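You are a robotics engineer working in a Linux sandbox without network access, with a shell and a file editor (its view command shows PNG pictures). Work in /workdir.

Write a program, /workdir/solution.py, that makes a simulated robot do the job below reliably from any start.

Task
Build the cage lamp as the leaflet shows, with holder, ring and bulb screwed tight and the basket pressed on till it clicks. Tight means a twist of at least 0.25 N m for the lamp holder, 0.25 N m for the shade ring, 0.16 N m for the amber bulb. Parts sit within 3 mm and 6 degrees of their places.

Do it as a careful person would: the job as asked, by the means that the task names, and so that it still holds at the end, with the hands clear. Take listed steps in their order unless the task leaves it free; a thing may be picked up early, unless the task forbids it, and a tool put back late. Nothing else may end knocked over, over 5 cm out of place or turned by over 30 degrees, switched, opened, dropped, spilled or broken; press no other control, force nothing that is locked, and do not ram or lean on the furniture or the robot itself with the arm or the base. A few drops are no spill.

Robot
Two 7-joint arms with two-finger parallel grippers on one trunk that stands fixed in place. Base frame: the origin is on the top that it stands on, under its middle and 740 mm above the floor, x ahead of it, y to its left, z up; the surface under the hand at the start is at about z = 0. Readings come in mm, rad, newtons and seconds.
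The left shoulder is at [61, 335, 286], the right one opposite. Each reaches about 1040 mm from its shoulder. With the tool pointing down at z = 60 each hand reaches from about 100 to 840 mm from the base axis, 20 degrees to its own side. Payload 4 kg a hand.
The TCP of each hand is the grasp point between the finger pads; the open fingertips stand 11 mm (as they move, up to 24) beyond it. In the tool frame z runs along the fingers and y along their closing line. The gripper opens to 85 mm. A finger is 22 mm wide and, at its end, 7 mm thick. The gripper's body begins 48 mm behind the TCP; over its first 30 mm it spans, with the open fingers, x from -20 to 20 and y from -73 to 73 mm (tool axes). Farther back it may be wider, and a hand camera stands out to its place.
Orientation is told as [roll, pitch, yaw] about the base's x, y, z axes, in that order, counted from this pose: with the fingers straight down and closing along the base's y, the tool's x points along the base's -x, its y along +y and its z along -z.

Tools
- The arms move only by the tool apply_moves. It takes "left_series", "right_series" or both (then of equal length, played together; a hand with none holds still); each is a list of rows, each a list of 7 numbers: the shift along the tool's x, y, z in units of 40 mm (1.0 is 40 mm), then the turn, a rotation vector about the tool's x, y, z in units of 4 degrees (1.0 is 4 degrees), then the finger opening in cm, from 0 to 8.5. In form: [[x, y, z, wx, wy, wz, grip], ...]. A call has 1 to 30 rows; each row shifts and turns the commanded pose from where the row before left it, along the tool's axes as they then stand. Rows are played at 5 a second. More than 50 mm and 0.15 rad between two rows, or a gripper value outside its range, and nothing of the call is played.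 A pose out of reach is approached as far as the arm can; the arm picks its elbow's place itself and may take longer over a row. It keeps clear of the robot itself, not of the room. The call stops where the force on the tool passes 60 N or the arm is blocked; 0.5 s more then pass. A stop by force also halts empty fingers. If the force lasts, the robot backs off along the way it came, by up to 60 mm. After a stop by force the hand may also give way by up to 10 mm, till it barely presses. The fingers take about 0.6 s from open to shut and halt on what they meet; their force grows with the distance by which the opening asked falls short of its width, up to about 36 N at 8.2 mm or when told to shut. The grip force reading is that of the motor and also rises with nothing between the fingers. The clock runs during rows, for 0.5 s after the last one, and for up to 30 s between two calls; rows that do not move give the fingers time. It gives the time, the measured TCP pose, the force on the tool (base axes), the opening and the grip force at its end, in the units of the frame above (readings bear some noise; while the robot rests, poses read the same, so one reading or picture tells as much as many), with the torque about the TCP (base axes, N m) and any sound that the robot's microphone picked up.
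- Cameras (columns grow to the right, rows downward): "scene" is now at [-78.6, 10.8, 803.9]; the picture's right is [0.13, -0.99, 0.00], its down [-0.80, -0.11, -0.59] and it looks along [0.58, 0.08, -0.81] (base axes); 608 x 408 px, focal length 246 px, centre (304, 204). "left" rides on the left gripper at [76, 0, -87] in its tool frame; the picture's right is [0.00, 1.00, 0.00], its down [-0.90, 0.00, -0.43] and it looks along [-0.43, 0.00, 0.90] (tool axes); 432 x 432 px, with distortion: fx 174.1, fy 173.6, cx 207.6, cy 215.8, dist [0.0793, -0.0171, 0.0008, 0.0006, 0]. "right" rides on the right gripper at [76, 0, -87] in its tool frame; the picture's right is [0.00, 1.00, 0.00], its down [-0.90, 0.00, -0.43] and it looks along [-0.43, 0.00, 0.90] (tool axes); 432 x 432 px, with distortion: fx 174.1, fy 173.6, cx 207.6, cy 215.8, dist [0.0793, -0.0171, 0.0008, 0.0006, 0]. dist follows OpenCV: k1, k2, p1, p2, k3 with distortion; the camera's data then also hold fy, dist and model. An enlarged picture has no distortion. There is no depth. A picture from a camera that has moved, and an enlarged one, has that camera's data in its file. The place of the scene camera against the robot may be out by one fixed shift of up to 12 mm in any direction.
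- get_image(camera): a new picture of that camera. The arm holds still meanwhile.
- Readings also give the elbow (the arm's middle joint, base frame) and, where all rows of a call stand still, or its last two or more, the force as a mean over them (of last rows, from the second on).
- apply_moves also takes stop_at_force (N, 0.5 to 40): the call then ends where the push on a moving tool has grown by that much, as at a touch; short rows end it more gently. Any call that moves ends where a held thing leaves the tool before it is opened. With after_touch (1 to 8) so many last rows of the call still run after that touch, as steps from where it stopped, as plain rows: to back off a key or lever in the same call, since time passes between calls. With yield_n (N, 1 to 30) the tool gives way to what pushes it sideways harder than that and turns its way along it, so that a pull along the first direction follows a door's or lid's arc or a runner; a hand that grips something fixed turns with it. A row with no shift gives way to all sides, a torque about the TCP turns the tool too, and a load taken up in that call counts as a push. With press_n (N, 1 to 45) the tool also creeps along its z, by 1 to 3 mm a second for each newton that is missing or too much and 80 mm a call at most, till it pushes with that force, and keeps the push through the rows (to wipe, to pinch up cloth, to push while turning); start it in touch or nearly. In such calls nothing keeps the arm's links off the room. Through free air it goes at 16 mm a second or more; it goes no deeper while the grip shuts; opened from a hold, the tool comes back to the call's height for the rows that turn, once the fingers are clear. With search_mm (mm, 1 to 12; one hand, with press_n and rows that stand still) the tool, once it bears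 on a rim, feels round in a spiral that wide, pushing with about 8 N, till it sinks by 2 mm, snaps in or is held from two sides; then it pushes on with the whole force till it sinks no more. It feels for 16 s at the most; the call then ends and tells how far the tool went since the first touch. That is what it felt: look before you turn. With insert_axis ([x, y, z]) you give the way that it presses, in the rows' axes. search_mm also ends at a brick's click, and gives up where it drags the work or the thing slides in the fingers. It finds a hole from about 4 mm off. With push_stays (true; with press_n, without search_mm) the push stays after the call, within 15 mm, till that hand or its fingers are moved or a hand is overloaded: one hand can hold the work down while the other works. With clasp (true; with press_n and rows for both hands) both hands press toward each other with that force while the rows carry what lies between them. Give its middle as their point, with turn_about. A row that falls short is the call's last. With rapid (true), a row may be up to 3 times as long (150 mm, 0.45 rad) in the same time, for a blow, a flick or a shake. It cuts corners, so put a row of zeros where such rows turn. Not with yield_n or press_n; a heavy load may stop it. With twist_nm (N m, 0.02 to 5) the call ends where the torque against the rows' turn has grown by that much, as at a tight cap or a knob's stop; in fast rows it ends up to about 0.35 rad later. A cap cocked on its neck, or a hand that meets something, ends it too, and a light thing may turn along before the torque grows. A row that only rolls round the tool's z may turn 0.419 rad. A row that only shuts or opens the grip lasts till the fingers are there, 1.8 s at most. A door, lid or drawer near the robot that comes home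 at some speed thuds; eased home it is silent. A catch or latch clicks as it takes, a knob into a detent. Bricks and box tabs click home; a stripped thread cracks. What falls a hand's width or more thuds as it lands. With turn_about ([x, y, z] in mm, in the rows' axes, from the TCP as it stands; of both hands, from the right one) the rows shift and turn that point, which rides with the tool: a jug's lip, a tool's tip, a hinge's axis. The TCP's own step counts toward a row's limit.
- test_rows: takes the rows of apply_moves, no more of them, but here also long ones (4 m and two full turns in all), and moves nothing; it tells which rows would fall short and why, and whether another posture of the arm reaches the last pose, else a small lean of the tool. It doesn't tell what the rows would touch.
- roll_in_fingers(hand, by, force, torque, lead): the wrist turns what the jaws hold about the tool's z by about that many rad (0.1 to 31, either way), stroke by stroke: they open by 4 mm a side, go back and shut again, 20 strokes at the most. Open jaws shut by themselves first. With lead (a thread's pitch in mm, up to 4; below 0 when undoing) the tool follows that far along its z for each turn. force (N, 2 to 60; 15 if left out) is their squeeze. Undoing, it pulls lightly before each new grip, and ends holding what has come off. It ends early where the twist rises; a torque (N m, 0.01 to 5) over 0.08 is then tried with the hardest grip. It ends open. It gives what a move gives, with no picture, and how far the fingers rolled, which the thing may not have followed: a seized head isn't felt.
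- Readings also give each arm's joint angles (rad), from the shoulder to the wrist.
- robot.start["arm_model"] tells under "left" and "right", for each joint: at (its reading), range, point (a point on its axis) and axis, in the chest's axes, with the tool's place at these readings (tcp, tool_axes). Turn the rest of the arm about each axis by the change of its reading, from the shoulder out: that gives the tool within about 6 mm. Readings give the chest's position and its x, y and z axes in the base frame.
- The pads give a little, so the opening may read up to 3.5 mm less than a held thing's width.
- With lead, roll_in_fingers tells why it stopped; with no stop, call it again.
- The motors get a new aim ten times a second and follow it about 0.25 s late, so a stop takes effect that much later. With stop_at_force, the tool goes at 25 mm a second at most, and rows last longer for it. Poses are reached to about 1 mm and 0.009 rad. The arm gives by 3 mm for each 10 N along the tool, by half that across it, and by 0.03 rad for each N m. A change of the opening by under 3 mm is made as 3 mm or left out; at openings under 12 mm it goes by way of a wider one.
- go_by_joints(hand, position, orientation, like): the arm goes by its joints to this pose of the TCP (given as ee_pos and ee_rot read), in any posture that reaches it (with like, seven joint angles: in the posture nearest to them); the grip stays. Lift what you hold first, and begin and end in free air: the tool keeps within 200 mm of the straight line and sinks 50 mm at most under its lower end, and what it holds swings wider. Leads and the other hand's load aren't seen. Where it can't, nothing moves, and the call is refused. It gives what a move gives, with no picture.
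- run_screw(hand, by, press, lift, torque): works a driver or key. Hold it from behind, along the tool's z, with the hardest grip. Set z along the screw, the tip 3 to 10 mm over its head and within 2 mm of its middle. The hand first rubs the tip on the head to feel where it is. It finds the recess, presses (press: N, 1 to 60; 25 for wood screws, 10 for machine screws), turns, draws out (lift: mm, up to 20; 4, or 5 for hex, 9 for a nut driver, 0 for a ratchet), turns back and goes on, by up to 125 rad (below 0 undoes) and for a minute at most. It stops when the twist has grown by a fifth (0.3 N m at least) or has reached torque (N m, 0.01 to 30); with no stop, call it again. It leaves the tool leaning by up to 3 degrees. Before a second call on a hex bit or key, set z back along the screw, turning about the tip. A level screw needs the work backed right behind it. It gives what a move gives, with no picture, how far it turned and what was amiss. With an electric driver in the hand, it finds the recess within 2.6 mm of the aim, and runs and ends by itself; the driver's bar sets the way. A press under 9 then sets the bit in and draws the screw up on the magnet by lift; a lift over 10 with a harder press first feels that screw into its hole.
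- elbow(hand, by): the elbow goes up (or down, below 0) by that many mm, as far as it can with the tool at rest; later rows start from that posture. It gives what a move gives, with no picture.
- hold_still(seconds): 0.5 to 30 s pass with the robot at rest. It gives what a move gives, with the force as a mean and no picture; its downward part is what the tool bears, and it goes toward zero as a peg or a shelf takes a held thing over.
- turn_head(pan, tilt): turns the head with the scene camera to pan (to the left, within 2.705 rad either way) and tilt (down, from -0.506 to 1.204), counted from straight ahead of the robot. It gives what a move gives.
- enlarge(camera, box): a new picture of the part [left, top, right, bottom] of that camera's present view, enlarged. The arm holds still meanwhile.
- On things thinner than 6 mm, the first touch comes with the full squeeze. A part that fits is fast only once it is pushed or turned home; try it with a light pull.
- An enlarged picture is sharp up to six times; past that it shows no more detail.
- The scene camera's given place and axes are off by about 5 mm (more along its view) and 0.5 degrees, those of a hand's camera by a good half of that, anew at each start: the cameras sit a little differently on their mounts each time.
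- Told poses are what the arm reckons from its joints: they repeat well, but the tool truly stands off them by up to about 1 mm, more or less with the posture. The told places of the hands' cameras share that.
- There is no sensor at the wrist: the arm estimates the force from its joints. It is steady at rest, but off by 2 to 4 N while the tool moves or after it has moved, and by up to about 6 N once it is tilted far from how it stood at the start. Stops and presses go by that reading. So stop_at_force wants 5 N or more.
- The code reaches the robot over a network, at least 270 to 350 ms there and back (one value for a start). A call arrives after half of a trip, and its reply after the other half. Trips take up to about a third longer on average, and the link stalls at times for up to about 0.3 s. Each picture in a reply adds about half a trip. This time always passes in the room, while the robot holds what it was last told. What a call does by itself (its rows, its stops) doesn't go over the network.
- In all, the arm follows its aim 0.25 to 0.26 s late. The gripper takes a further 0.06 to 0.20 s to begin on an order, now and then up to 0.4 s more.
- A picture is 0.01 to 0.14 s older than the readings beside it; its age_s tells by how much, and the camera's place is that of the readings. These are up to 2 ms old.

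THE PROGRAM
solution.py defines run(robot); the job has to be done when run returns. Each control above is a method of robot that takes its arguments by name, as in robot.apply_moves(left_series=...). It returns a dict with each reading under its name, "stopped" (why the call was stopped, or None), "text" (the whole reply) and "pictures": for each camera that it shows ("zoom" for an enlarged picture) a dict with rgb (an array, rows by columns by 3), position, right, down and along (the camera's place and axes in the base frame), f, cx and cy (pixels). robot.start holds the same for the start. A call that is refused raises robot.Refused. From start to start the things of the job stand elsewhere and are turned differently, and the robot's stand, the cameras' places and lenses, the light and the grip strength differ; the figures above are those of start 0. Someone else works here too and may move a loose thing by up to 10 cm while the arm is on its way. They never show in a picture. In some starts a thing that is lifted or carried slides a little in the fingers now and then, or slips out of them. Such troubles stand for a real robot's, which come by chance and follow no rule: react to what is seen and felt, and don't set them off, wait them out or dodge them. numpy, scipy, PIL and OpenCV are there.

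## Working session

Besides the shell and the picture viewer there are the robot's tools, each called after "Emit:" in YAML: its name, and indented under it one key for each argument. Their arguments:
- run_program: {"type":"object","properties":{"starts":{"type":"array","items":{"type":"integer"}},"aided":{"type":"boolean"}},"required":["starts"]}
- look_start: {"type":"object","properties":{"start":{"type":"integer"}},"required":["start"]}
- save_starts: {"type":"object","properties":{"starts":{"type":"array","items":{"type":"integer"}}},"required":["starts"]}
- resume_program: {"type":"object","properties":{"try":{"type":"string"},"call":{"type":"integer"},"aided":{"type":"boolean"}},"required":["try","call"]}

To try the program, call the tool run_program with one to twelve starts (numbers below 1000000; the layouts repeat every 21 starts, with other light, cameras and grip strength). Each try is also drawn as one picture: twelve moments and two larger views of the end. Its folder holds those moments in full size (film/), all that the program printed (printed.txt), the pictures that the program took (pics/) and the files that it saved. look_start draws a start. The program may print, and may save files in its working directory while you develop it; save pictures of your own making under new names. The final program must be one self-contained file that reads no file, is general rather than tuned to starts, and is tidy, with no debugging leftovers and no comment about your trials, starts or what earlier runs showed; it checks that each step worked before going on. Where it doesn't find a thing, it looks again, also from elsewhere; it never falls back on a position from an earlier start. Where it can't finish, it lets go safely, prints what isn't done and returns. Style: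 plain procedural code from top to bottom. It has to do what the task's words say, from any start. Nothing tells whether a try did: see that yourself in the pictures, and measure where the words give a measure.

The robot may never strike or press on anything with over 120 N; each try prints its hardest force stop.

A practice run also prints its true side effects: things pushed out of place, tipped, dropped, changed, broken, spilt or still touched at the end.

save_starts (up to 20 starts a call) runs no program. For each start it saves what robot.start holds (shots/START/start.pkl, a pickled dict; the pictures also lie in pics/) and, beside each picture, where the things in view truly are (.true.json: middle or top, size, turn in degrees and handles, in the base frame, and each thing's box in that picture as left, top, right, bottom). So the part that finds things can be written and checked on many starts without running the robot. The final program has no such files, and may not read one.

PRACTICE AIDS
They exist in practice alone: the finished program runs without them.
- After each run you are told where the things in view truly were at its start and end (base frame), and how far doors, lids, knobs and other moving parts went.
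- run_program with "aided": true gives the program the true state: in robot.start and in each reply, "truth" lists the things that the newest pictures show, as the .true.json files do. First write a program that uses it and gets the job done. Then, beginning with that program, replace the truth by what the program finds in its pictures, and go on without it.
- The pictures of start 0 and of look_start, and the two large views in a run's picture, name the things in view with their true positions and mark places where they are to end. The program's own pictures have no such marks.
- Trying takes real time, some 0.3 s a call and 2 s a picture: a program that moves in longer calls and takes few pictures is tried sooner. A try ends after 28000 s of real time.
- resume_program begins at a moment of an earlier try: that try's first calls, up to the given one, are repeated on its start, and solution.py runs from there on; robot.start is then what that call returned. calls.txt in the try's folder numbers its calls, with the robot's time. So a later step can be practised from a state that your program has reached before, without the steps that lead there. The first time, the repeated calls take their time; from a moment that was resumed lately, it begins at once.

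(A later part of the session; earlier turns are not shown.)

View /workdir/runs/022_start0/film.png

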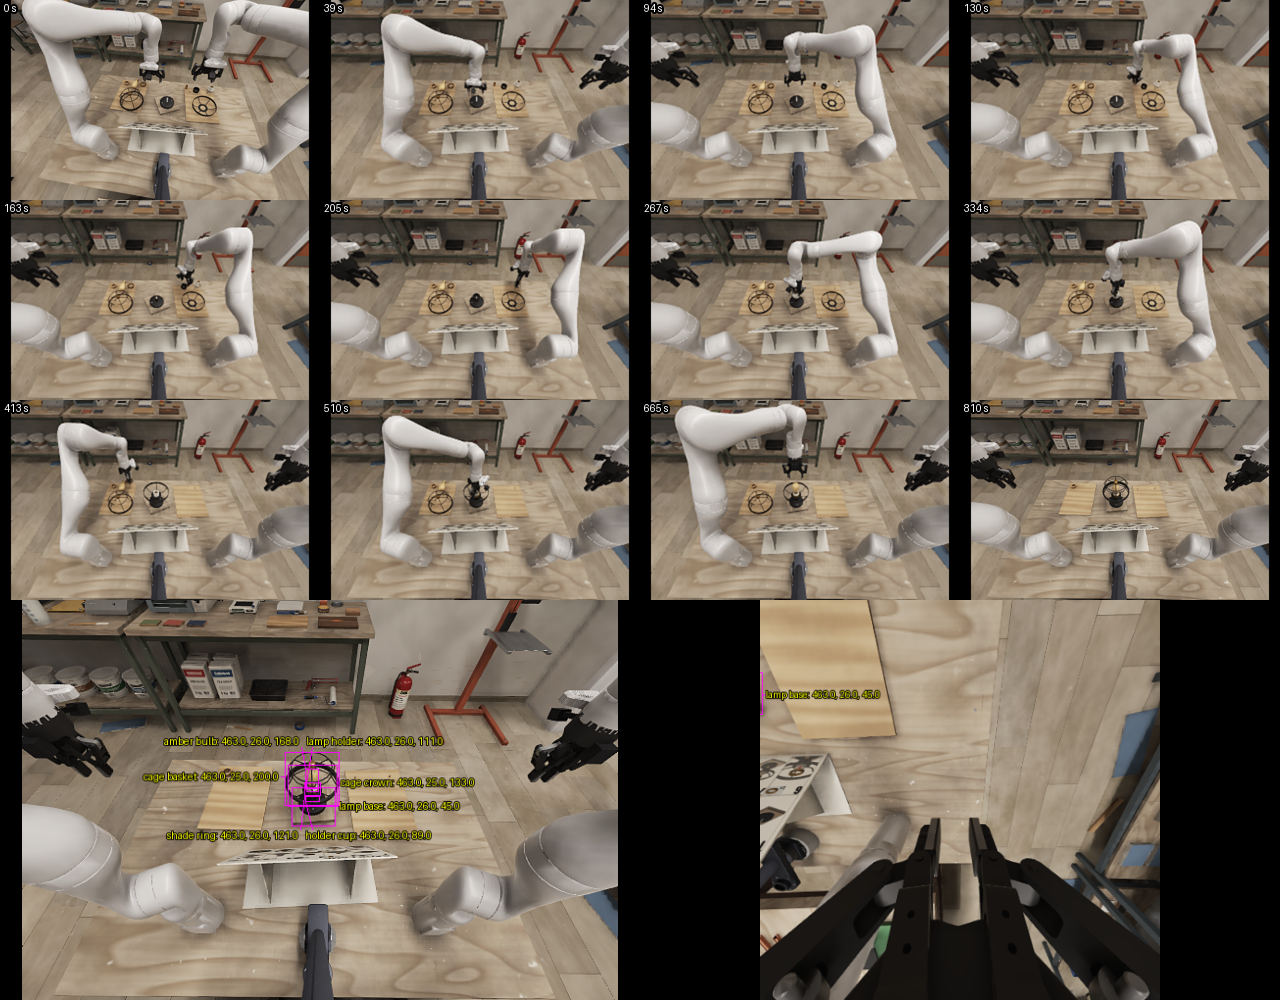

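```bash
cd /workdir && awk '/^  [0-9]/ && (($1>=113 && $1<=180) || ($1>=231 && $1<=272))' runs/022_start0/log.txt | cut -c1-200 | sed 's/apply//'
```

```text
  114 t228 go_by r  [460.8, 22.2, 214.4] [0.0, 0.0, -89.9] F [-0.4, 0.7, 0.1] Mz 0.0 w 60.0 0.0 [0.56, 0.62, -0.28, 1.31, 0.18, 1.23, 0.72]  
  116 t230  r 1 [460.1, 21.9, 214.7] [0.1, 0.0, -90.0] F [0.5, 0.2, 0.6] Mz -0.02 w 60.0 0.2   
  117 t231  r 2 [460.6, 22.1, 184.5] [0.0, -0.1, -90.0] F [1.3, -1.4, 0.1] Mz 0.05 w 60.0 0.1   
  118 t233  r 8 [460.2, 22.3, 144.7] [0.0, -0.1, -90.0] F [-0.3, -0.3, -0.6] Mz 0.07 w 60.0 0.1   
  119 t234  r 1 [460.1, 22.4, 144.8] [0.0, -0.1, -90.0] F [-0.1, -0.4, -0.6] Mz 0.06 w 49.9 0.1   
  120 t235  r 1 [460.1, 22.4, 144.8] [0.0, -0.1, -90.0] F [-0.2, -0.3, -0.4] Mz 0.07 w 49.9 0.1   
  121 t238  r 6 [460.1, 22.4, 145.4] [0.0, -0.1, 30.2] F [-0.9, -0.9, -0.8] Mz 0.02 w 49.9 0.1   
  122 t240  r 1 [459.9, 22.6, 145.3] [0.1, -0.1, 30.0] F [-1.9, 0.3, -0.7] Mz 0.02 w 38.9 36.0   
  123 t240  r 1 [459.9, 22.6, 145.3] [0.1, -0.1, 30.0] F [-3.0, -1.8, 6.2] Mz 0.04 w 38.9 35.8   
  124 t245  r 17 [459.8, 22.9, 144.6] [0.0, -0.4, 112.0] F [-2.3, 0.1, 4.7] Mz 0.0 w 38.9 35.5   
  125 t247  r 1 [459.8, 22.8, 144.5] [0.0, -0.4, 112.0] F [0.9, 0.0, -1.3] Mz -0.04 w 49.9 0.0   
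  126 t248  r 1 [460.8, 23.0, 145.7] [0.1, 0.1, 112.0] F [0.9, 0.2, -1.0] Mz -0.11 w 49.9 0.0   
  127 t252  r 11 [460.8, 22.0, 146.2] [0.2, 0.1, -7.7] F [0.3, 1.0, -0.6] Mz -0.05 w 49.9 0.1   
  128 t254  r 1 [460.7, 22.4, 146.1] [0.2, 0.1, -7.8] F [0.3, 0.8, -0.5] Mz -0.06 w 38.9 35.5   
  129 t255  r 1 [460.7, 22.4, 146.1] [0.2, 0.1, -7.8] F [-0.9, -1.2, 6.9] Mz -0.06 w 38.9 35.9   
  130 t259  r 14 [459.7, 23.5, 145.2] [-0.1, -0.2, 116.5] F [-4.6, 0.5, 8.2] Mz 0.01 w 38.9 35.5   
  131 t261  r 1 [459.7, 23.5, 145.2] [-0.1, -0.2, 116.5] F [-1.3, 0.0, 1.6] Mz -0.03 w 49.9 0.1   
  132 t262  r 1 [460.7, 22.4, 146.3] [-0.1, -0.2, 116.5] F [0.0, 0.8, -0.1] Mz -0.05 w 49.9 0.0   
  133 t265  r 10 [460.7, 22.2, 146.0] [0.3, 0.0, -33.5] F [0.8, -1.2, -2.7] Mz -0.02 w 49.9 0.0   
  134 t267  r 1 [460.4, 22.3, 146.8] [0.2, 0.0, -33.6] F [1.3, -1.1, -2.6] Mz -0.09 w 38.9 35.2   
  135 t268  r 1 [460.4, 22.3, 146.8] [0.2, 0.0, -33.6] F [0.2, -2.8, 4.8] Mz -0.08 w 38.9 35.5   
  136 t272  r 13 [459.9, 23.3, 145.9] [-0.2, -0.5, 116.0] F [-2.7, -2.0, 6.1] Mz -0.04 w 38.9 35.5   
  137 t274  r 1 [459.9, 23.3, 145.8] [-0.2, -0.4, 116.0] F [0.7, -0.9, -1.2] Mz -0.05 w 49.9 0.0   
  138 t275  r 1 [460.6, 22.5, 147.0] [0.1, 0.0, 116.0] F [0.0, -0.1, -2.5] Mz -0.03 w 49.9 0.0   
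  139 t279  r 11 [461.0, 22.1, 147.4] [0.2, 0.0, -3.8] F [-0.6, -0.7, 0.1] Mz -0.05 w 49.9 0.0   
  140 t281  r 1 [460.7, 23.0, 147.5] [0.2, 0.0, -3.9] F [0.6, 1.4, 0.2] Mz -0.02 w 38.9 35.4   
  141 t282  r 1 [460.7, 23.0, 147.5] [0.2, -0.1, -3.9] F [-0.6, -0.2, 6.9] Mz -0.02 w 38.9 35.1   
  142 t286  r 14 [459.6, 23.6, 146.3] [-0.1, -0.4, 117.7] F [-3.3, -0.3, 6.5] Mz -0.06 w 38.9 35.5   
  143 t288  r 1 [459.6, 23.5, 146.3] [-0.1, -0.4, 117.7] F [1.0, -0.6, 0.4] Mz -0.03 w 49.9 0.0   
  144 t289  r 1 [461.0, 22.1, 147.7] [0.1, 0.1, 117.7] F [1.9, 0.9, 0.4] Mz -0.05 w 49.9 0.0   
  145 t293  r 10 [460.1, 22.0, 147.1] [0.1, 0.1, -32.1] F [-0.3, -2.2, -2.3] Mz -0.06 w 49.9 0.1   
  146 t295  r 1 [460.5, 22.9, 147.9] [0.2, -0.1, -32.2] F [0.7, -0.4, -1.2] Mz -0.16 w 38.9 36.0   
  147 t296  r 1 [460.5, 22.9, 147.9] [0.2, -0.1, -32.1] F [-0.5, -1.0, 5.8] Mz -0.16 w 38.9 35.7   
  148 t300  r 13 [459.5, 24.0, 147.0] [-0.2, -0.3, 113.2] F [-3.1, -0.6, 4.5] Mz -0.01 w 38.9 35.2   
  149 t302  r 1 [459.6, 24.0, 147.0] [-0.2, -0.3, 113.1] F [0.5, -0.4, 0.2] Mz -0.01 w 49.9 0.0   
  150 t302  r 1 [460.4, 22.3, 148.2] [0.1, 0.2, 113.2] F [-0.2, -1.3, 0.1] Mz -0.03 w 49.9 0.1   
  151 t307  r 11 [460.5, 22.2, 148.6] [0.2, -0.1, -6.8] F [-0.3, -0.8, -1.6] Mz 0.02 w 49.9 0.0   
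  152 t309  r 1 [460.3, 23.3, 148.6] [0.2, -0.1, -6.8] F [0.7, 1.5, -1.4] Mz 0.0 w 38.9 35.8   
  153 t310  r 1 [460.3, 23.3, 148.6] [0.2, -0.2, -6.8] F [-0.4, -0.5, 5.5] Mz 0.04 w 38.9 35.6   
  154 t314  r 14 [460.0, 23.6, 147.9] [-0.2, -0.4, 114.3] F [-2.1, -0.1, 4.7] Mz -0.04 w 38.9 35.7   
  155 t315  r 1 [459.9, 23.6, 147.8] [-0.2, -0.4, 114.3] F [0.7, -0.1, -1.9] Mz -0.03 w 49.9 0.0   
  156 t316  r 1 [460.9, 22.2, 149.2] [0.0, 0.1, 114.3] F [0.9, 0.8, -1.3] Mz -0.07 w 49.9 0.1   
  157 t320  r 10 [460.3, 22.7, 149.4] [0.1, 0.0, -35.4] F [-0.2, -0.9, -0.8] Mz 0.04 w 49.9 0.0   
  158 t321  r 1 [460.4, 23.1, 149.3] [0.3, 0.1, -35.6] F [1.4, 0.5, -1.1] Mz 0.03 w 38.9 36.2   
  159 t322  r 1 [460.4, 23.1, 149.3] [0.3, 0.1, -35.6] F [0.3, -1.0, 5.0] Mz -0.02 w 38.9 35.7   
  160 t324  r 13 [460.7, 22.0, 147.7] [-0.3, 0.1, -99.3] F [-2.1, -2.1, 2.0] Mz 0.06 w 37.5 35.8  stopped in row 5 (right hand): the torque grew by the amount asked; th {'stopped in row 5 (right 
  161 t326  r 2 [460.9, 23.3, 147.5] [-0.2, 0.2, -98.9] F [-1.4, -1.9, 6.7] Mz -0.03 w 37.5 36.1   
  162 t327  r 3 [460.9, 23.4, 147.5] [-0.1, 0.3, -99.6] F [-2.0, -2.8, 7.5] Mz 0.68 w 37.5 35.8   
  163 t328  r 3 [460.8, 23.4, 147.4] [0.0, 0.5, -101.0] F [-1.8, -1.1, 7.1] Mz 0.68 w 37.5 35.4   
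  164 t330  r 3 [460.8, 23.5, 147.4] [0.0, 0.4, -102.8] F [-0.5, -0.8, 6.7] Mz 0.89 w 38.0 35.1   
  165 t331  r 3 [460.9, 23.6, 147.3] [-0.1, 0.5, -104.6] F [0.1, -0.4, 6.2] Mz 0.9 w 38.0 35.8   
  166 t332  r 3 [461.0, 23.8, 147.2] [-0.1, 0.5, -106.3] F [-1.1, -1.0, 5.3] Mz 0.83 w 38.0 36.0   
  167 t334  r 3 [460.8, 23.8, 146.9] [0.0, 0.4, -107.9] F [-1.2, -1.3, 5.3] Mz 0.73 w 38.4 36.0   
  168 t335  r 3 [460.9, 23.7, 146.7] [-0.3, 0.4, -109.9] F [-0.1, -1.5, 3.8] Mz 0.63 w 38.4 35.6   
  169 t337  r 3 [460.9, 23.9, 146.5] [0.0, 0.5, -111.9] F [1.6, -1.4, 4.5] Mz 0.65 w 38.4 36.1   
  170 t338  r 3 [460.8, 23.8, 146.4] [-0.1, 0.3, -113.6] F [1.6, -1.6, 4.6] Mz 0.56 w 38.9 36.1   
  171 t339  r 3 [460.7, 23.8, 146.6] [-0.1, 0.5, -115.1] F [-0.7, -0.7, 5.2] Mz 0.65 w 38.9 35.4   
  172 t341  r 3 [460.8, 23.9, 146.5] [-0.1, 0.4, -117.1] F [-0.9, -1.1, 4.6] Mz 0.42 w 38.9 35.3   
  173 t342  r 3 [460.8, 23.7, 146.3] [-0.4, 0.4, -118.8] F [-0.7, -1.2, 4.5] Mz 0.42 w 38.9 35.9   
  174 t344  r 3 [460.8, 24.0, 146.2] [-0.1, 0.5, -120.5] F [-1.1, -0.2, 5.1] Mz 0.41 w 38.9 35.8   
  175 t345  r 3 [460.7, 23.7, 146.1] [-0.2, 0.2, -122.5] F [0.1, -0.8, 4.7] Mz 0.4 w 38.9 35.9   
  176 t346  r 3 [460.5, 23.9, 145.7] [-0.2, 0.4, -124.0] F [0.6, 0.0, 4.6] Mz 0.34 w 38.9 36.0   
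  177 t348  r 1 [460.6, 22.8, 143.8] [-0.6, 0.1, -125.0] F [-0.2, 0.7, 0.2] Mz 0.0 w 49.9 0.1   
  178 t349  r 1 [459.6, 22.9, 145.0] [-0.6, 0.1, -125.0] F [0.8, 0.6, 0.2] Mz 0.0 w 49.9 0.0   
  179 t351  r 7 [460.4, 22.7, 234.9] [-0.2, -0.1, -125.0] F [0.5, -0.5, -2.4] Mz 0.02 w 49.9 0.1   
  232 t430 go_by l  [461.4, 25.5, 212.0] [-0.1, 0.1, 59.9] F [-2.0, -0.7, -0.8] Mz 0.01 w 74.1 0.1 [0.49, 0.56, -0.25, 1.44, 0.14, 1.17, 1.34]  
  234 t432  l 1 [461.3, 24.0, 212.7] [-0.1, 0.1, 59.8] F [-1.3, -0.4, -0.8] Mz -0.06 w 74.1 0.1   
  235 t433  l 2 [461.7, 24.0, 182.9] [-0.1, 0.1, 59.8] F [-2.2, -2.2, -0.2] Mz -0.04 w 74.1 0.1   
  236 t435  l 8 [461.5, 24.8, 142.1] [-0.1, 0.1, 59.8] F [0.9, -0.3, 0.0] Mz 0.1 w 74.1 0.1   
  237 t436  l 1 [461.4, 24.8, 142.4] [-0.1, 0.1, 59.8] F [0.8, -0.3, 0.0] Mz 0.1 w 63.9 0.0   
  238 t437  l 1 [461.4, 24.8, 142.4] [-0.1, 0.1, 59.8] F [0.7, -0.3, -0.1] Mz 0.09 w 63.9 0.0   
  239 t442  l 11 [460.8, 23.8, 142.6] [-0.1, -0.2, -60.1] F [0.0, -0.4, -2.9] Mz -0.13 w 63.9 0.0   
  240 t443  l 1 [460.8, 23.7, 142.6] [-0.1, 0.0, -60.1] F [-0.1, -2.3, -2.4] Mz -0.07 w 53.6 35.0   
  241 t444  l 1 [460.9, 23.7, 142.5] [-0.2, 0.0, -60.1] F [-2.0, -1.4, 5.1] Mz -0.08 w 53.6 35.1   
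  242 t449  l 15 [461.2, 24.6, 140.1] [-0.2, 0.0, 45.4] F [-2.2, 0.6, 3.6] Mz -0.09 w 53.1 35.1   
  243 t451  l 1 [461.2, 24.6, 140.0] [-0.2, 0.1, 45.4] F [-1.0, -0.4, -2.2] Mz -0.12 w 64.4 0.2   
  244 t452  l 1 [460.9, 24.8, 142.6] [-0.2, 0.1, 45.5] F [-1.9, -1.1, -1.0] Mz -0.16 w 64.4 0.1   
  245 t455  l 10 [461.6, 23.6, 143.0] [0.3, 0.1, -104.4] F [-0.1, 0.4, -2.0] Mz 0.0 w 64.4 0.1   
  246 t457  l 1 [460.9, 24.1, 142.8] [0.0, 0.1, -104.6] F [0.1, -1.0, -2.2] Mz 0.02 w 53.1 36.2   
  247 t458  l 1 [460.9, 24.1, 142.8] [0.0, 0.0, -104.6] F [-1.9, -0.1, 5.5] Mz 0.01 w 53.1 36.1   
  248 t462  l 13 [460.4, 23.6, 139.7] [-0.2, -0.2, 40.2] F [-3.5, -1.2, 2.6] Mz 0.0 w 52.0 32.3   
  249 t463  l 1 [460.3, 23.7, 139.7] [-0.2, -0.2, 40.2] F [-0.9, -0.8, -1.1] Mz -0.04 w 64.4 0.1   
  250 t464  l 1 [461.4, 24.9, 142.8] [-0.2, -0.2, 40.2] F [0.2, -0.2, -2.0] Mz 0.02 w 64.4 0.0   
  251 t468  l 10 [461.5, 24.3, 143.1] [-0.1, -0.1, -109.6] F [-1.1, -0.4, -1.9] Mz 0.02 w 64.4 0.0   
  252 t470  l 1 [460.6, 24.2, 143.2] [-0.1, -0.1, -109.5] F [0.0, 1.7, -3.7] Mz 0.01 w 52.0 35.5   
  253 t471  l 1 [460.6, 24.2, 143.2] [-0.1, -0.1, -109.5] F [-1.9, 2.5, 3.9] Mz 0.01 w 52.0 35.8   
  254 t475  l 13 [461.0, 24.1, 141.8] [-0.1, -0.3, 40.0] F [-3.5, 1.3, 5.7] Mz 0.0 w 52.0 35.9   
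  255 t477  l 1 [461.0, 24.2, 141.7] [-0.1, -0.3, 40.0] F [-1.3, -0.6, -1.9] Mz -0.04 w 64.4 0.2   
  256 t478  l 1 [461.2, 23.6, 143.2] [0.1, 0.0, 40.0] F [-0.9, 0.6, -2.4] Mz -0.1 w 64.4 0.1   
  257 t482  l 11 [461.2, 23.4, 143.6] [0.1, -0.1, -79.9] F [-0.6, -0.1, -1.7] Mz -0.13 w 64.4 0.1   
  258 t484  l 1 [461.1, 23.8, 143.3] [-0.2, -0.2, -79.8] F [0.3, -0.5, -2.4] Mz -0.13 w 52.0 35.8   
  259 t485  l 1 [461.1, 23.9, 143.2] [-0.2, -0.2, -79.8] F [-1.2, -1.4, 5.3] Mz -0.11 w 52.0 35.7   
  260 t490  l 14 [461.3, 24.4, 141.3] [-0.2, -0.3, 43.2] F [-1.9, 0.5, 5.4] Mz -0.05 w 52.0 35.5   
  261 t492  l 1 [461.2, 24.4, 141.2] [-0.2, -0.3, 43.2] F [-0.2, -1.0, -2.2] Mz -0.08 w 64.4 0.2   
  262 t493  l 1 [461.2, 24.2, 144.0] [0.1, 0.1, 43.2] F [-0.1, 0.8, -2.6] Mz -0.05 w 64.4 0.1   
  263 t497  l 10 [461.4, 23.9, 144.0] [0.3, 0.0, -106.6] F [-1.4, -0.5, -1.5] Mz -0.06 w 64.4 0.1   
  264 t498  l 1 [460.8, 24.5, 143.6] [0.1, 0.0, -106.8] F [-0.5, 0.6, -0.5] Mz 0.0 w 52.0 35.6   
  265 t499  l 1 [460.8, 24.5, 143.6] [0.1, 0.0, -106.8] F [-2.7, 1.4, 7.3] Mz -0.03 w 52.0 35.9   
  266 t503  l 13 [459.6, 24.2, 139.9] [0.2, 0.1, 64.3] F [-1.0, -0.6, -2.9] Mz -0.55 w 52.4 36.0  stopped in row 13 (left hand): the torque grew by the amount asked; th {'stopped in row 13 (left 
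  267 t504  l 2 [459.8, 24.2, 139.9] [0.1, 0.1, 64.6] F [-6.3, 1.9, 3.0] Mz -0.39 w 52.4 35.6   
  268 t506  l 3 [459.9, 24.3, 139.8] [-0.1, -0.1, 63.9] F [-5.7, 1.0, 2.1] Mz 0.32 w 52.4 35.3   
  269 t507  l 3 [460.9, 24.8, 139.6] [0.0, -0.1, 62.1] F [-5.3, 2.3, 4.1] Mz 0.14 w 52.0 35.5   
  270 t508  l 3 [461.3, 24.6, 139.5] [-0.1, -0.3, 60.5] F [-1.0, 0.0, 1.4] Mz 0.29 w 52.4 35.8   
  271 t510  l 3 [461.4, 24.5, 139.3] [-0.1, -0.2, 59.0] F [-4.3, 1.2, 5.1] Mz 0.27 w 52.4 36.1   
  272 t511  l 3 [460.9, 24.1, 138.7] [0.0, -0.3, 57.1] F [0.3, -1.6, 1.2] Mz 0.41 w 52.4 35.6   
```

```bash
cd /workdir && for s in 1 4 12; do echo == $s; grep -E "tighten|!!|heard|put_on [0-9N]|see_on_lamp|moved lamp base" runs/022_start$s/log.txt | cut -c1-250; done
```

```text
== 1
= put_on 40.0 underside 43.1
= see_on_lamp right stem 42 R019_see_on_lamp True 0.62 o[539.6, 14.4, 43.6] m[539.5, 14.4, 61.6] t0.4 h-20 TRUE stem [539.0, 15.0, 60.0] y-58.0 t0 TRUE lamp [538.0, 14.0, 45.0] y-20.0 t0
= put_on 72.0 underside 79.6
= see_on_lamp right cup 78 R026_see_on_lamp True 0.68 o[540.0, 14.7, 79.0] m[540.1, 14.7, 90.5] t0.1 h-20 TRUE cup [539.0, 15.0, 90.0] y145.0 t0 TRUE lamp [538.0, 14.0, 45.0] y-20.0 t0
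= put_on 60.0 underside 86.0
= see_on_lamp right holder 86.0 R032_see_on_lamp True 0.68 o[539.0, 14.5, 86.9] m[539.1, 14.2, 116.0] t0.6 h-20 TRUE holder [538.0, 14.0, 115.0] y159.0 t0 TRUE lamp [538.0, 14.0, 45.0] y-20.0 t0
~ moved lamp base [538.0, 14.0, 45.0] -20.0 -> [538.0, 14.0, 45.0] -15.0 t 0
> tighten holder turned 1353 call 163
= tighten True call 179 Fz 4.7 27 47 59 46 53 76 70 66 53 67 53 74 59 54 36
= see_on_lamp right holder 82 R034_see_on_lamp True 0.68 o[537.4, 15.4, 82.8] m[537.5, 15.1, 111.9] t0.5 h-17 TRUE holder [537.0, 16.0, 111.0] y134.0 t0 TRUE lamp [537.0, 16.0, 45.0] y-17.0 t0
= put_on 23.0 underside 113.9
= see_on_lamp right crown 111.5 R040_see_on_lamp True 0.72 o[539.9, 15.7, 113.2] m[539.8, 15.7, 134.7] t0.3 h-21 TRUE crown [539.0, 16.0, 133.0] y-139.0 t0 TRUE lamp [537.0, 16.0, 45.0] y-17.0 t0
!! put_on the ring slipped out of the fingers
!! seek the ring is nowhere to be seen
!! take the ring is nowhere to be seen
!! seek the ring is nowhere to be seen
!! take the ring is nowhere to be seen
!! seek the ring is nowhere to be seen
!! take the ring is nowhere to be seen
== 4
= put_on None underside 70.8
= put_on 40.0 underside 42.9
= see_on_lamp right stem 42 R022_see_on_lamp True 0.58 o[513.7, 31.2, 43.0] m[513.7, 31.2, 61.0] t0.2 h-50 TRUE stem [513.0, 31.0, 60.0] y-48.0 t180 TRUE lamp [512.0, 31.0, 45.0] y-50.0 t0
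= put_on 72.0 underside 79.4
= see_on_lamp right cup 78 R029_see_on_lamp True 0.70 o[513.1, 31.8, 79.4] m[513.1, 31.8, 90.9] t0.3 h-50 TRUE cup [512.0, 31.0, 90.0] y176.0 t0 TRUE lamp [512.0, 31.0, 45.0] y-50.0 t0
= put_on 60.0 underside 86.7
= see_on_lamp right holder 86.0 R036_see_on_lamp True 0.71 o[513.8, 31.1, 87.1] m[513.5, 31.2, 116.3] t0.5 h-50 TRUE holder [512.0, 31.0, 115.0] y151.0 t0 TRUE lamp [512.0, 31.0, 45.0] y-50.0 t0
> tighten holder turned 1149 call 178
~ moved lamp base [512.0, 31.0, 45.0] -50.0 -> [513.0, 32.0, 45.0] -54.0 t 0
= tighten True call 194 Fz 7.7 28 48 13 43 28 44 64 51 59 62 79 54 90 45 82
= see_on_lamp right holder 82 R038_see_on_lamp True 0.73 o[513.7, 31.3, 82.8] m[513.6, 31.6, 111.9] t0.6 h-55 TRUE holder [513.0, 32.0, 111.0] y121.0 t0 TRUE lamp [513.0, 32.0, 45.0] y-55.0 t0
= put_on 23.0 underside 111.8
= see_on_lamp right crown 111.5 R045_see_on_lamp True 0.71 o[514.6, 33.4, 113.1] m[514.6, 33.4, 134.6] t0.1 h-55 TRUE crown [514.0, 33.0, 133.0] y68.0 t0 TRUE lamp [513.0, 32.0, 45.0] y-55.0 t0
= put_on 74.0 underside 123.6
= see_on_lamp left ring 122.0 R051_see_on_lamp True 0.69 o[513.5, 31.4, 124.5] m[513.6, 31.5, 131.0] t1.6 h-55 TRUE ring [513.0, 32.0, 129.0] y-122.0 t0 TRUE lamp [513.0, 32.0, 45.0] y-55.0 t0
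~ moved lamp base [513.0, 32.0, 45.0] -54.0 -> [513.0, 33.0, 45.0] -51.0 t 0
> tighten ring turned 917 call 284
~ moved lamp base [513.0, 33.0, 45.0] -51.0 -> [513.0, 32.0, 45.0] -54.0 t 0
= tighten True call 298 Fz 3.7 49 37 36 24 3 11 19 30 61 39 29 63 63
= see_on_lamp left ring 114.3 R053_see_on_lamp True 0.67 o[514.4, 31.5, 117.0] m[514.4, 31.5, 123.5] t0.4 h-55 TRUE ring [513.0, 32.0, 121.0] y-139.0 t0 TRUE lamp [513.0, 32.0, 45.0] y-54.0 t0
= put_on 65.0 underside 130.3
= see_on_lamp left bulb 129.5 R060_see_on_lamp True 0.73 o[513.5, 30.5, 128.9] m[513.8, 31.8, 178.4] t1.5 h-56 TRUE bulb [513.0, 32.0, 179.0] y-152.0 t0 TRUE lamp [513.0, 32.0, 45.0] y-54.0 t0
~ moved lamp base [513.0, 32.0, 45.0] -54.0 -> [514.0, 33.0, 45.0] -63.0 t 0
> tighten bulb turned 936 call 367
~ moved lamp base [514.0, 33.0, 45.0] -63.0 -> [514.0, 33.0, 45.0] -66.0 t 0
= tighten True call 376 Fz 6.2 15 18 16 26 28 71 62 74
= see_on_lamp left bulb 117 R062_see_on_lamp True 0.70 o[514.5, 33.2, 119.3] m[515.2, 32.7, 168.8] t1.0 h-67 TRUE bulb [514.0, 33.0, 168.0] y-170.0 t0 TRUE lamp [514.0, 33.0, 45.0] y-66.0 t0
= put_on 44.0 underside 151.2
~ heard snap
  408 t796 apply l 1 [516.1, 34.0, 264.9] [-0.4, 0.7, 108.5] F [-2.5, 3.1, 19.9] Mz 0.06 w 23.3 39.6   {'heard': 'snap'}
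= see_on_lamp left basket 148 R069_see_on_lamp True 0.70 o[516.2, 33.2, 149.3] m[516.2, 33.4, 201.3] t0.3 h-67 TRUE basket [515.0, 34.0, 200.0] y-72.0 t0 TRUE lamp [514.0, 33.0, 45.0] y-66.0 t0
== 12
= put_on 40.0 underside 43.2
= see_on_lamp right stem 42 R019_see_on_lamp True 0.70 o[538.7, 1.1, 44.5] m[538.6, 1.2, 62.5] t0.5 h44 TRUE stem [539.0, 1.0, 60.0] y-101.0 t0 TRUE lamp [538.0, 1.0, 45.0] y43.0 t0
!! take the fingers did not get around the cup
= put_on 72.0 underside 79.5
= see_on_lamp right cup 78 R028_see_on_lamp True 0.63 o[538.7, 1.0, 79.4] m[538.7, 1.0, 90.9] t0.2 h44 TRUE cup [538.0, 1.0, 90.0] y13.0 t0 TRUE lamp [538.0, 1.0, 45.0] y43.0 t0
= put_on 60.0 underside 86.9
= see_on_lamp right holder 86.0 R034_see_on_lamp True 0.69 o[538.2, 0.3, 87.1] m[538.1, 0.6, 116.3] t0.5 h43 TRUE holder [538.0, 1.0, 115.0] y-76.0 t0 TRUE lamp [538.0, 1.0, 45.0] y43.0 t0
> tighten holder turned 1154 call 166
~ moved lamp base [538.0, 1.0, 45.0] 43.0 -> [539.0, 2.0, 45.0] 40.0 t 0
= tighten True call 182 Fz 6.0 19 3 27 37 53 56 70 47 49 79 82 42 52 54 62
= see_on_lamp right holder 82 R036_see_on_lamp True 0.70 o[539.6, 1.7, 83.2] m[539.6, 2.0, 112.3] t0.5 h38 TRUE holder [539.0, 3.0, 111.0] y-109.0 t0 TRUE lamp [539.0, 3.0, 45.0] y38.0 t0
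= put_on 23.0 underside 112.0
= see_on_lamp right crown 111.5 R043_see_on_lamp True 0.71 o[539.7, 1.7, 112.8] m[539.7, 1.8, 134.3] t0.2 h38 TRUE crown [539.0, 2.0, 133.0] y41.0 t0 TRUE lamp [539.0, 3.0, 45.0] y38.0 t0
= put_on None underside 69.3
= put_on 74.0 underside 124.5
= see_on_lamp right ring 122.0 R052_see_on_lamp True 0.47 o[540.3, 2.5, 124.3] m[540.3, 2.5, 130.8] t0.6 h39 TRUE ring [539.0, 2.0, 129.0] y125.0 t0 TRUE lamp [539.0, 2.0, 45.0] y38.0 t0
> tighten ring turned 974 call 289
= tighten True call 293 Fz 8.3 43 66 85
= see_on_lamp right ring 114.3 R054_see_on_lamp True 0.43 o[540.2, 3.0, 117.2] m[540.2, 3.0, 123.7] t0.4 h38 TRUE ring [539.0, 2.0, 121.0] y111.0 t0 TRUE lamp [539.0, 2.0, 45.0] y41.0 t0
= put_on None underside 83.8
= put_on 65.0 underside 129.8
= see_on_lamp left bulb 129.5 R063_see_on_lamp True 0.75 o[538.2, 3.1, 129.9] m[539.1, 3.2, 179.4] t1.1 h40 TRUE bulb [539.0, 2.0, 179.0] y72.0 t0 TRUE lamp [539.0, 2.0, 45.0] y41.0 t0
> tighten bulb turned 627 call 368
= tighten False call 429 Fz 5.8 13 7 13 9 10 17 12 8 7 1 3 0 3 11 14 8 14 11 17 19 11 5 7 6 2 7 3 12 14 11 5 4 4 6 0 0 3 5 6 12 18 22 21 22 11 17 6 6 6 6 15 14 14 20 27 19 14 22 16 18
~ moved lamp base [539.0, 2.0, 45.0] 40.0 -> [538.0, 5.0, 45.0] 32.0 t 0
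> tighten bulb turned 979 call 441
= tighten True call 449 Fz 6.5 21 27 36 29 24 51 83
= see_on_lamp left bulb 117 R065_see_on_lamp True 0.65 o[537.4, 6.1, 119.4] m[538.5, 5.5, 168.9] t1.5 h40 TRUE bulb [539.0, 4.0, 168.0] y58.0 t0 TRUE lamp [539.0, 4.0, 45.0] y31.0 t0
= put_on 44.0 underside 150.8
~ heard snap
  480 t946 apply l 1 [537.9, 4.4, 265.0] [-0.1, 1.4, 148.5] F [-3.5, 3.0, 25.8] Mz 0.13 w 23.2 34.6   {'heard': 'snap'}
= see_on_lamp left basket 148 R071_see_on_lamp True 0.64 o[538.4, 4.2, 149.7] m[538.4, 4.4, 201.7] t0.2 h30 TRUE basket [538.0, 4.0, 200.0] y148.0 t0 TRUE lamp [539.0, 4.0, 45.0] y31.0 t0
```

```bash
cd /workdir && awk '/^  [0-9]/ && (($1>=272 && $1<=340 && ($1%3==0 || $1>326)) || ($1>=396 && $1<=418))' runs/022_start0/log.txt | cut -c1-130 | sed 's/apply//'; sed -n '/^def tighten/,/^def press_home/p' /tmp/dev_017/p4.py | head -90; sed -n '/^def screw/,/^def press_home/p' /tmp/dev_017/p4.py | head -60
```

```text
  273 t512  l 3 [460.6, 24.0, 138.5] [0.0, -0.3, 55.1] F [-0.6, 1.0, -0.6] Mz 0.22 w 52.4 36.1   
  276 t517  l 3 [460.4, 24.4, 138.1] [-0.1, 0.0, 50.1] F [-0.1, 0.2, -0.4] Mz 0.34 w 52.9 36.1   
  279 t521  l 3 [460.8, 24.4, 137.7] [0.1, -0.1, 44.9] F [-0.6, 1.0, 1.4] Mz 0.31 w 52.9 35.8   
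  282 t525  l 3 [460.6, 23.8, 137.4] [0.0, -0.2, 39.6] F [-1.1, -1.6, -1.8] Mz 0.12 w 52.9 36.1   
  285 t529  l 3 [460.7, 24.3, 137.1] [0.0, -0.2, 34.3] F [-0.4, -1.7, 0.0] Mz 0.09 w 52.4 35.9   
  288 t533  l 3 [460.5, 24.6, 137.1] [0.0, -0.1, 29.0] F [-2.7, 1.3, -4.0] Mz 0.2 w 52.4 36.0   
  291 t538  l 3 [460.3, 23.8, 137.0] [0.0, -0.1, 23.5] F [-2.2, 1.0, -2.2] Mz -0.01 w 52.4 35.8   
  294 t543  l 3 [460.8, 23.8, 137.0] [0.0, 0.0, 18.2] F [-0.9, -0.6, -0.8] Mz -0.26 w 52.4 35.9   
  297 t548  l 3 [460.8, 24.7, 137.1] [0.0, -0.2, 13.3] F [-1.5, -0.1, -2.5] Mz -0.35 w 52.4 35.8   
  300 t552  l 3 [460.6, 24.4, 137.1] [0.0, 0.0, 8.1] F [-0.9, -2.5, -1.9] Mz -0.17 w 52.4 35.7   
  303 t556  l 3 [460.5, 24.4, 137.2] [0.0, 0.0, 3.0] F [-1.1, -0.7, -0.9] Mz 0.03 w 52.4 35.8   
  306 t560  l 3 [460.4, 24.0, 137.2] [0.0, -0.2, -2.2] F [-0.5, -2.9, -2.9] Mz -0.13 w 52.4 35.9   
  309 t564  l 3 [461.3, 24.8, 137.1] [0.0, -0.1, -7.2] F [0.4, 1.2, -3.9] Mz -0.13 w 52.4 35.9   
  312 t568  l 3 [461.1, 24.1, 137.1] [0.0, 0.0, -12.5] F [-1.6, -0.7, -1.3] Mz -0.04 w 52.4 35.9   
  315 t573  l 3 [461.0, 24.6, 137.1] [0.0, 0.0, -17.8] F [-0.2, -0.5, -0.6] Mz 0.27 w 52.4 35.5   
  318 t577  l 3 [461.1, 24.0, 137.2] [0.0, -0.1, -23.0] F [-1.4, 1.0, -2.2] Mz 0.01 w 52.4 35.3   
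  321 t581  l 3 [461.1, 24.1, 137.2] [0.1, 0.0, -27.9] F [-0.6, 0.8, -1.8] Mz 0.02 w 52.4 35.7   
  324 t585  l 3 [460.8, 24.3, 137.2] [0.1, 0.0, -33.1] F [-0.7, 0.4, -1.8] Mz -0.1 w 52.4 35.8   
  327 t589  l 3 [460.6, 24.2, 137.2] [0.1, 0.0, -38.3] F [-2.9, 0.7, -3.3] Mz -0.08 w 52.4 35.9   
  328 t591  l 1 [460.8, 24.2, 137.1] [0.2, -0.2, -38.3] F [0.6, -0.9, -5.0] Mz -0.09 w 64.4 0.0   
  329 t592  l 1 [462.8, 24.4, 144.5] [0.2, -0.2, -37.8] F [-1.4, -1.9, -3.4] Mz -0.13 w 64.4 0.0   
  330 t597  l 14 [461.4, 23.6, 143.7] [0.6, 0.2, -97.8] F [-0.1, -1.3, -1.6] Mz -0.14 w 64.4 0.0   
  331 t599  l 1 [460.7, 24.0, 143.8] [0.3, 0.1, -97.9] F [-3.7, -0.6, -0.2] Mz -0.17 w 52.4 35.3   
  332 t600  l 1 [460.8, 24.0, 143.7] [0.2, 0.1, -97.9] F [-5.5, 0.4, 5.6] Mz -0.08 w 52.4 35.9   
  333 t601  l 12 [461.1, 25.0, 141.9] [-0.2, 0.2, -98.8] F [-0.6, 1.7, -1.1] Mz 0.1 w 52.4 33.8  stopped in row 2 (left hand)
  334 t602  l 2 [461.2, 24.8, 141.9] [-0.2, 0.2, -99.0] F [-4.7, 2.1, 3.7] Mz 0.14 w 52.4 34.0   
  335 t604  l 3 [461.1, 24.7, 141.8] [-0.2, 0.2, -99.6] F [-4.5, 0.1, 4.2] Mz 0.46 w 52.4 34.1   
  336 t605  l 3 [461.3, 24.0, 141.5] [0.0, 0.1, -101.6] F [-0.6, 0.2, 1.0] Mz 0.2 w 52.4 34.4   
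  337 t606  l 3 [461.3, 23.9, 141.1] [0.1, 0.1, -103.6] F [0.7, -1.3, -0.5] Mz 0.51 w 52.9 35.1   
  338 t608  l 3 [461.1, 24.0, 141.0] [0.1, 0.1, -104.7] F [-3.5, -1.2, 3.8] Mz 0.87 w 52.9 35.8   
  339 t609  l 1 [461.1, 23.9, 140.8] [0.1, 0.1, -104.7] F [-1.7, -1.4, -2.2] Mz 0.09 w 63.7 0.0   
  340 t610  l 1 [460.6, 23.4, 143.7] [0.1, 0.1, -106.1] F [-0.7, 0.2, -1.7] Mz -0.01 w 63.7 0.1   
  396 t717  l 1 [461.0, 25.8, 200.3] [0.0, -0.4, 37.4] F [0.4, -1.5, -1.1] Mz 0.0 w 55.2 0.0   
  397 t721  l 11 [461.6, 25.8, 200.1] [0.3, 0.1, -82.5] F [-0.7, -1.5, -1.7] Mz 0.07 w 55.2 0.1   
  398 t722  l 1 [461.7, 26.2, 200.5] [0.2, 0.0, -82.6] F [-0.5, -0.6, -1.8] Mz 0.07 w 44.4 35.4   
  399 t723  l 1 [461.7, 26.2, 200.5] [0.1, 0.0, -82.5] F [-2.2, -0.2, 5.8] Mz 0.09 w 44.4 36.0   
  400 t728  l 14 [461.8, 25.6, 198.1] [-0.1, -0.4, 43.5] F [-0.8, -1.2, 8.3] Mz 0.09 w 44.4 35.4   
  401 t729  l 1 [461.8, 25.6, 198.1] [-0.1, -0.4, 43.5] F [0.0, -0.9, 0.0] Mz 0.06 w 55.2 0.1   
  402 t730  l 1 [461.7, 25.6, 200.4] [0.1, -0.1, 43.5] F [-1.3, -0.4, -1.7] Mz -0.02 w 55.2 0.0   
  403 t734  l 10 [461.4, 25.6, 200.3] [-0.1, -0.1, -106.4] F [0.3, -0.2, -1.7] Mz -0.1 w 55.2 0.1   
  404 t736  l 1 [462.0, 25.7, 200.7] [0.0, -0.2, -106.4] F [0.7, -3.2, -1.3] Mz -0.05 w 44.9 35.4   
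  405 t737  l 1 [461.9, 25.7, 200.7] [0.0, -0.2, -106.4] F [1.2, -3.2, 4.1] Mz -0.06 w 44.9 35.3   
  406 t740  l 13 [461.7, 26.2, 198.9] [-0.1, 0.3, 115.9] F [0.9, -2.0, -1.2] Mz -0.3 w 44.4 34.9  stopped in row 10 (left han
  407 t741  l 2 [461.7, 26.2, 198.9] [-0.1, 0.2, 116.0] F [-0.9, -0.1, 5.6] Mz -0.26 w 44.4 35.1   
  408 t742  l 3 [461.7, 26.2, 198.9] [-0.1, 0.2, 114.8] F [-2.3, -1.0, 5.3] Mz 0.19 w 44.4 34.6   
  409 t744  l 3 [461.8, 26.2, 198.9] [-0.1, 0.2, 113.3] F [-1.6, -0.9, 4.6] Mz 0.24 w 44.4 34.5   
  410 t745  l 3 [461.8, 26.2, 198.9] [-0.1, 0.3, 111.7] F [-2.4, 0.1, 5.4] Mz 0.28 w 44.4 35.2   
  411 t746  l 3 [461.8, 26.2, 198.9] [-0.1, 0.3, 109.9] F [-1.2, -0.3, 6.1] Mz 0.24 w 44.4 34.6   
  412 t748  l 3 [461.8, 26.2, 198.8] [-0.1, 0.3, 108.1] F [-2.9, -0.5, 5.2] Mz 0.25 w 44.4 35.0   
  413 t749  l 3 [461.8, 26.3, 198.8] [-0.1, 0.3, 106.6] F [-4.0, -0.7, 5.2] Mz 0.3 w 44.4 34.5   
  414 t751  l 3 [462.5, 26.3, 198.7] [-0.1, 0.1, 105.4] F [-3.4, 0.1, 4.8] Mz 0.6 w 44.4 34.7   
  415 t752  l 3 [462.7, 26.3, 198.7] [-0.1, 0.4, 103.8] F [-1.7, -1.1, 3.5] Mz 0.77 w 44.4 34.9   
  416 t754  l 1 [462.6, 26.4, 198.6] [-0.1, 0.4, 103.8] F [-1.2, -1.3, -2.0] Mz -0.09 w 55.2 0.2   
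  417 t755  l 1 [461.5, 26.0, 200.0] [-0.2, -0.1, 102.3] F [-0.7, 0.2, -2.5] Mz -0.14 w 55.2 0.1   
  418 t757  l 7 [461.0, 26.3, 290.5] [-0.3, 0.1, 102.3] F [-0.1, -0.2, -2.7] Mz -0.03 w 55.2 0.1   
def tighten(hand, name):
    """Press the lamp onto the top and turn the part on in small steps; tells whether it became tight."""
    wanted, felt = THREADS[name][1], []
    line(hand, W["aim"][hand][0] - 10 * UP, speed=15)
    while len(felt) < 4 or (max(felt[-2:]) > 0.1 and len(felt) < 16):
        felt.append(twist(hand, 0.05))
        if min(felt[-2:]) > wanted * 0.8 and felt[-1] > wanted:
            return True
    return False


def screw(hand, name):
    """Turn a part that rests on its thread home, stroke by stroke, and tighten it."""
    width, (pitch, _, tips) = GRIPS[name][0], THREADS[name]
    axes = min((about_z(a) @ DOWN_TOOL for a in np.arange(0, 6.28, 0.2)),
               key=lambda axes: angle_between(axes, tool(hand)[1]))
    above = on_lamp(tips + finger_reach(width) + 70)[0], axes
    grip(hand, width + 20)
    travel(hand, above)
    locate_lamp(hand)
    position = on_lamp(tips + finger_reach(width))[0]
    line(hand, position + 30 * UP)
    feel(hand, position)
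    if tool(hand)[0][2] > position[2] + 2:
        raise Trouble(f"the fingers did not get around the {name} on the lamp")
    for _ in range(16):
        grip(hand, width + 10)
        roll(hand, -roll_room(hand)[1])
        grip(hand, 0)
        if abs(opening(hand) - width) > 4:
            raise Trouble(f"the fingers did not close on the {name} on the lamp")
        line(hand, position - 3 * UP)
        angle = min(roll_room(hand)[0] - 0.8, 5.4)
        tight = roll(hand, angle, pitch * angle / 2 / np.pi, 0.19, twist_nm=0.15)["stopped"] and tighten(hand, name)
        grip(hand, width + 10)
        line(hand, position, about_z(heading(compose(tool(hand), (UP * 0, DOWN_TOOL)))) @ DOWN_TOOL)
        if tight:
            return back_off(hand)
    raise Trouble(f"the {name} turns without getting tight")


def press_home(hand):
def screw(hand, name):
    """Turn a part that rests on its thread home, stroke by stroke, and tighten it."""
    width, (pitch, _, tips) = GRIPS[name][0], THREADS[name]
    axes = min((about_z(a) @ DOWN_TOOL for a in np.arange(0, 6.28, 0.2)),
               key=lambda axes: angle_between(axes, tool(hand)[1]))
    above = on_lamp(tips + finger_reach(width) + 70)[0], axes
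    grip(hand, width + 20)
    travel(hand, above)
    locate_lamp(hand)
    position = on_lamp(tips + finger_reach(width))[0]
    line(hand, position + 30 * UP)
    feel(hand, position)
    if tool(hand)[0][2] > position[2] + 2:
        raise Trouble(f"the fingers did not get around the {name} on the lamp")
    for _ in range(16):
        grip(hand, width + 10)
        roll(hand, -roll_room(hand)[1])
        grip(hand, 0)
        if abs(opening(hand) - width) > 4:
            raise Trouble(f"the fingers did not close on the {name} on the lamp")
        line(hand, position - 3 * UP)
        angle = min(roll_room(hand)[0] - 0.8, 5.4)
        tight = roll(hand, angle, pitch * angle / 2 / np.pi, 0.19, twist_nm=0.15)["stopped"] and tighten(hand, name)
        grip(hand, width + 10)
        line(hand, position, about_z(heading(compose(tool(hand), (UP * 0, DOWN_TOOL)))) @ DOWN_TOOL)
        if tight:
            return back_off(hand)
    raise Trouble(f"the {name} turns without getting tight")


def press_home(hand):
```

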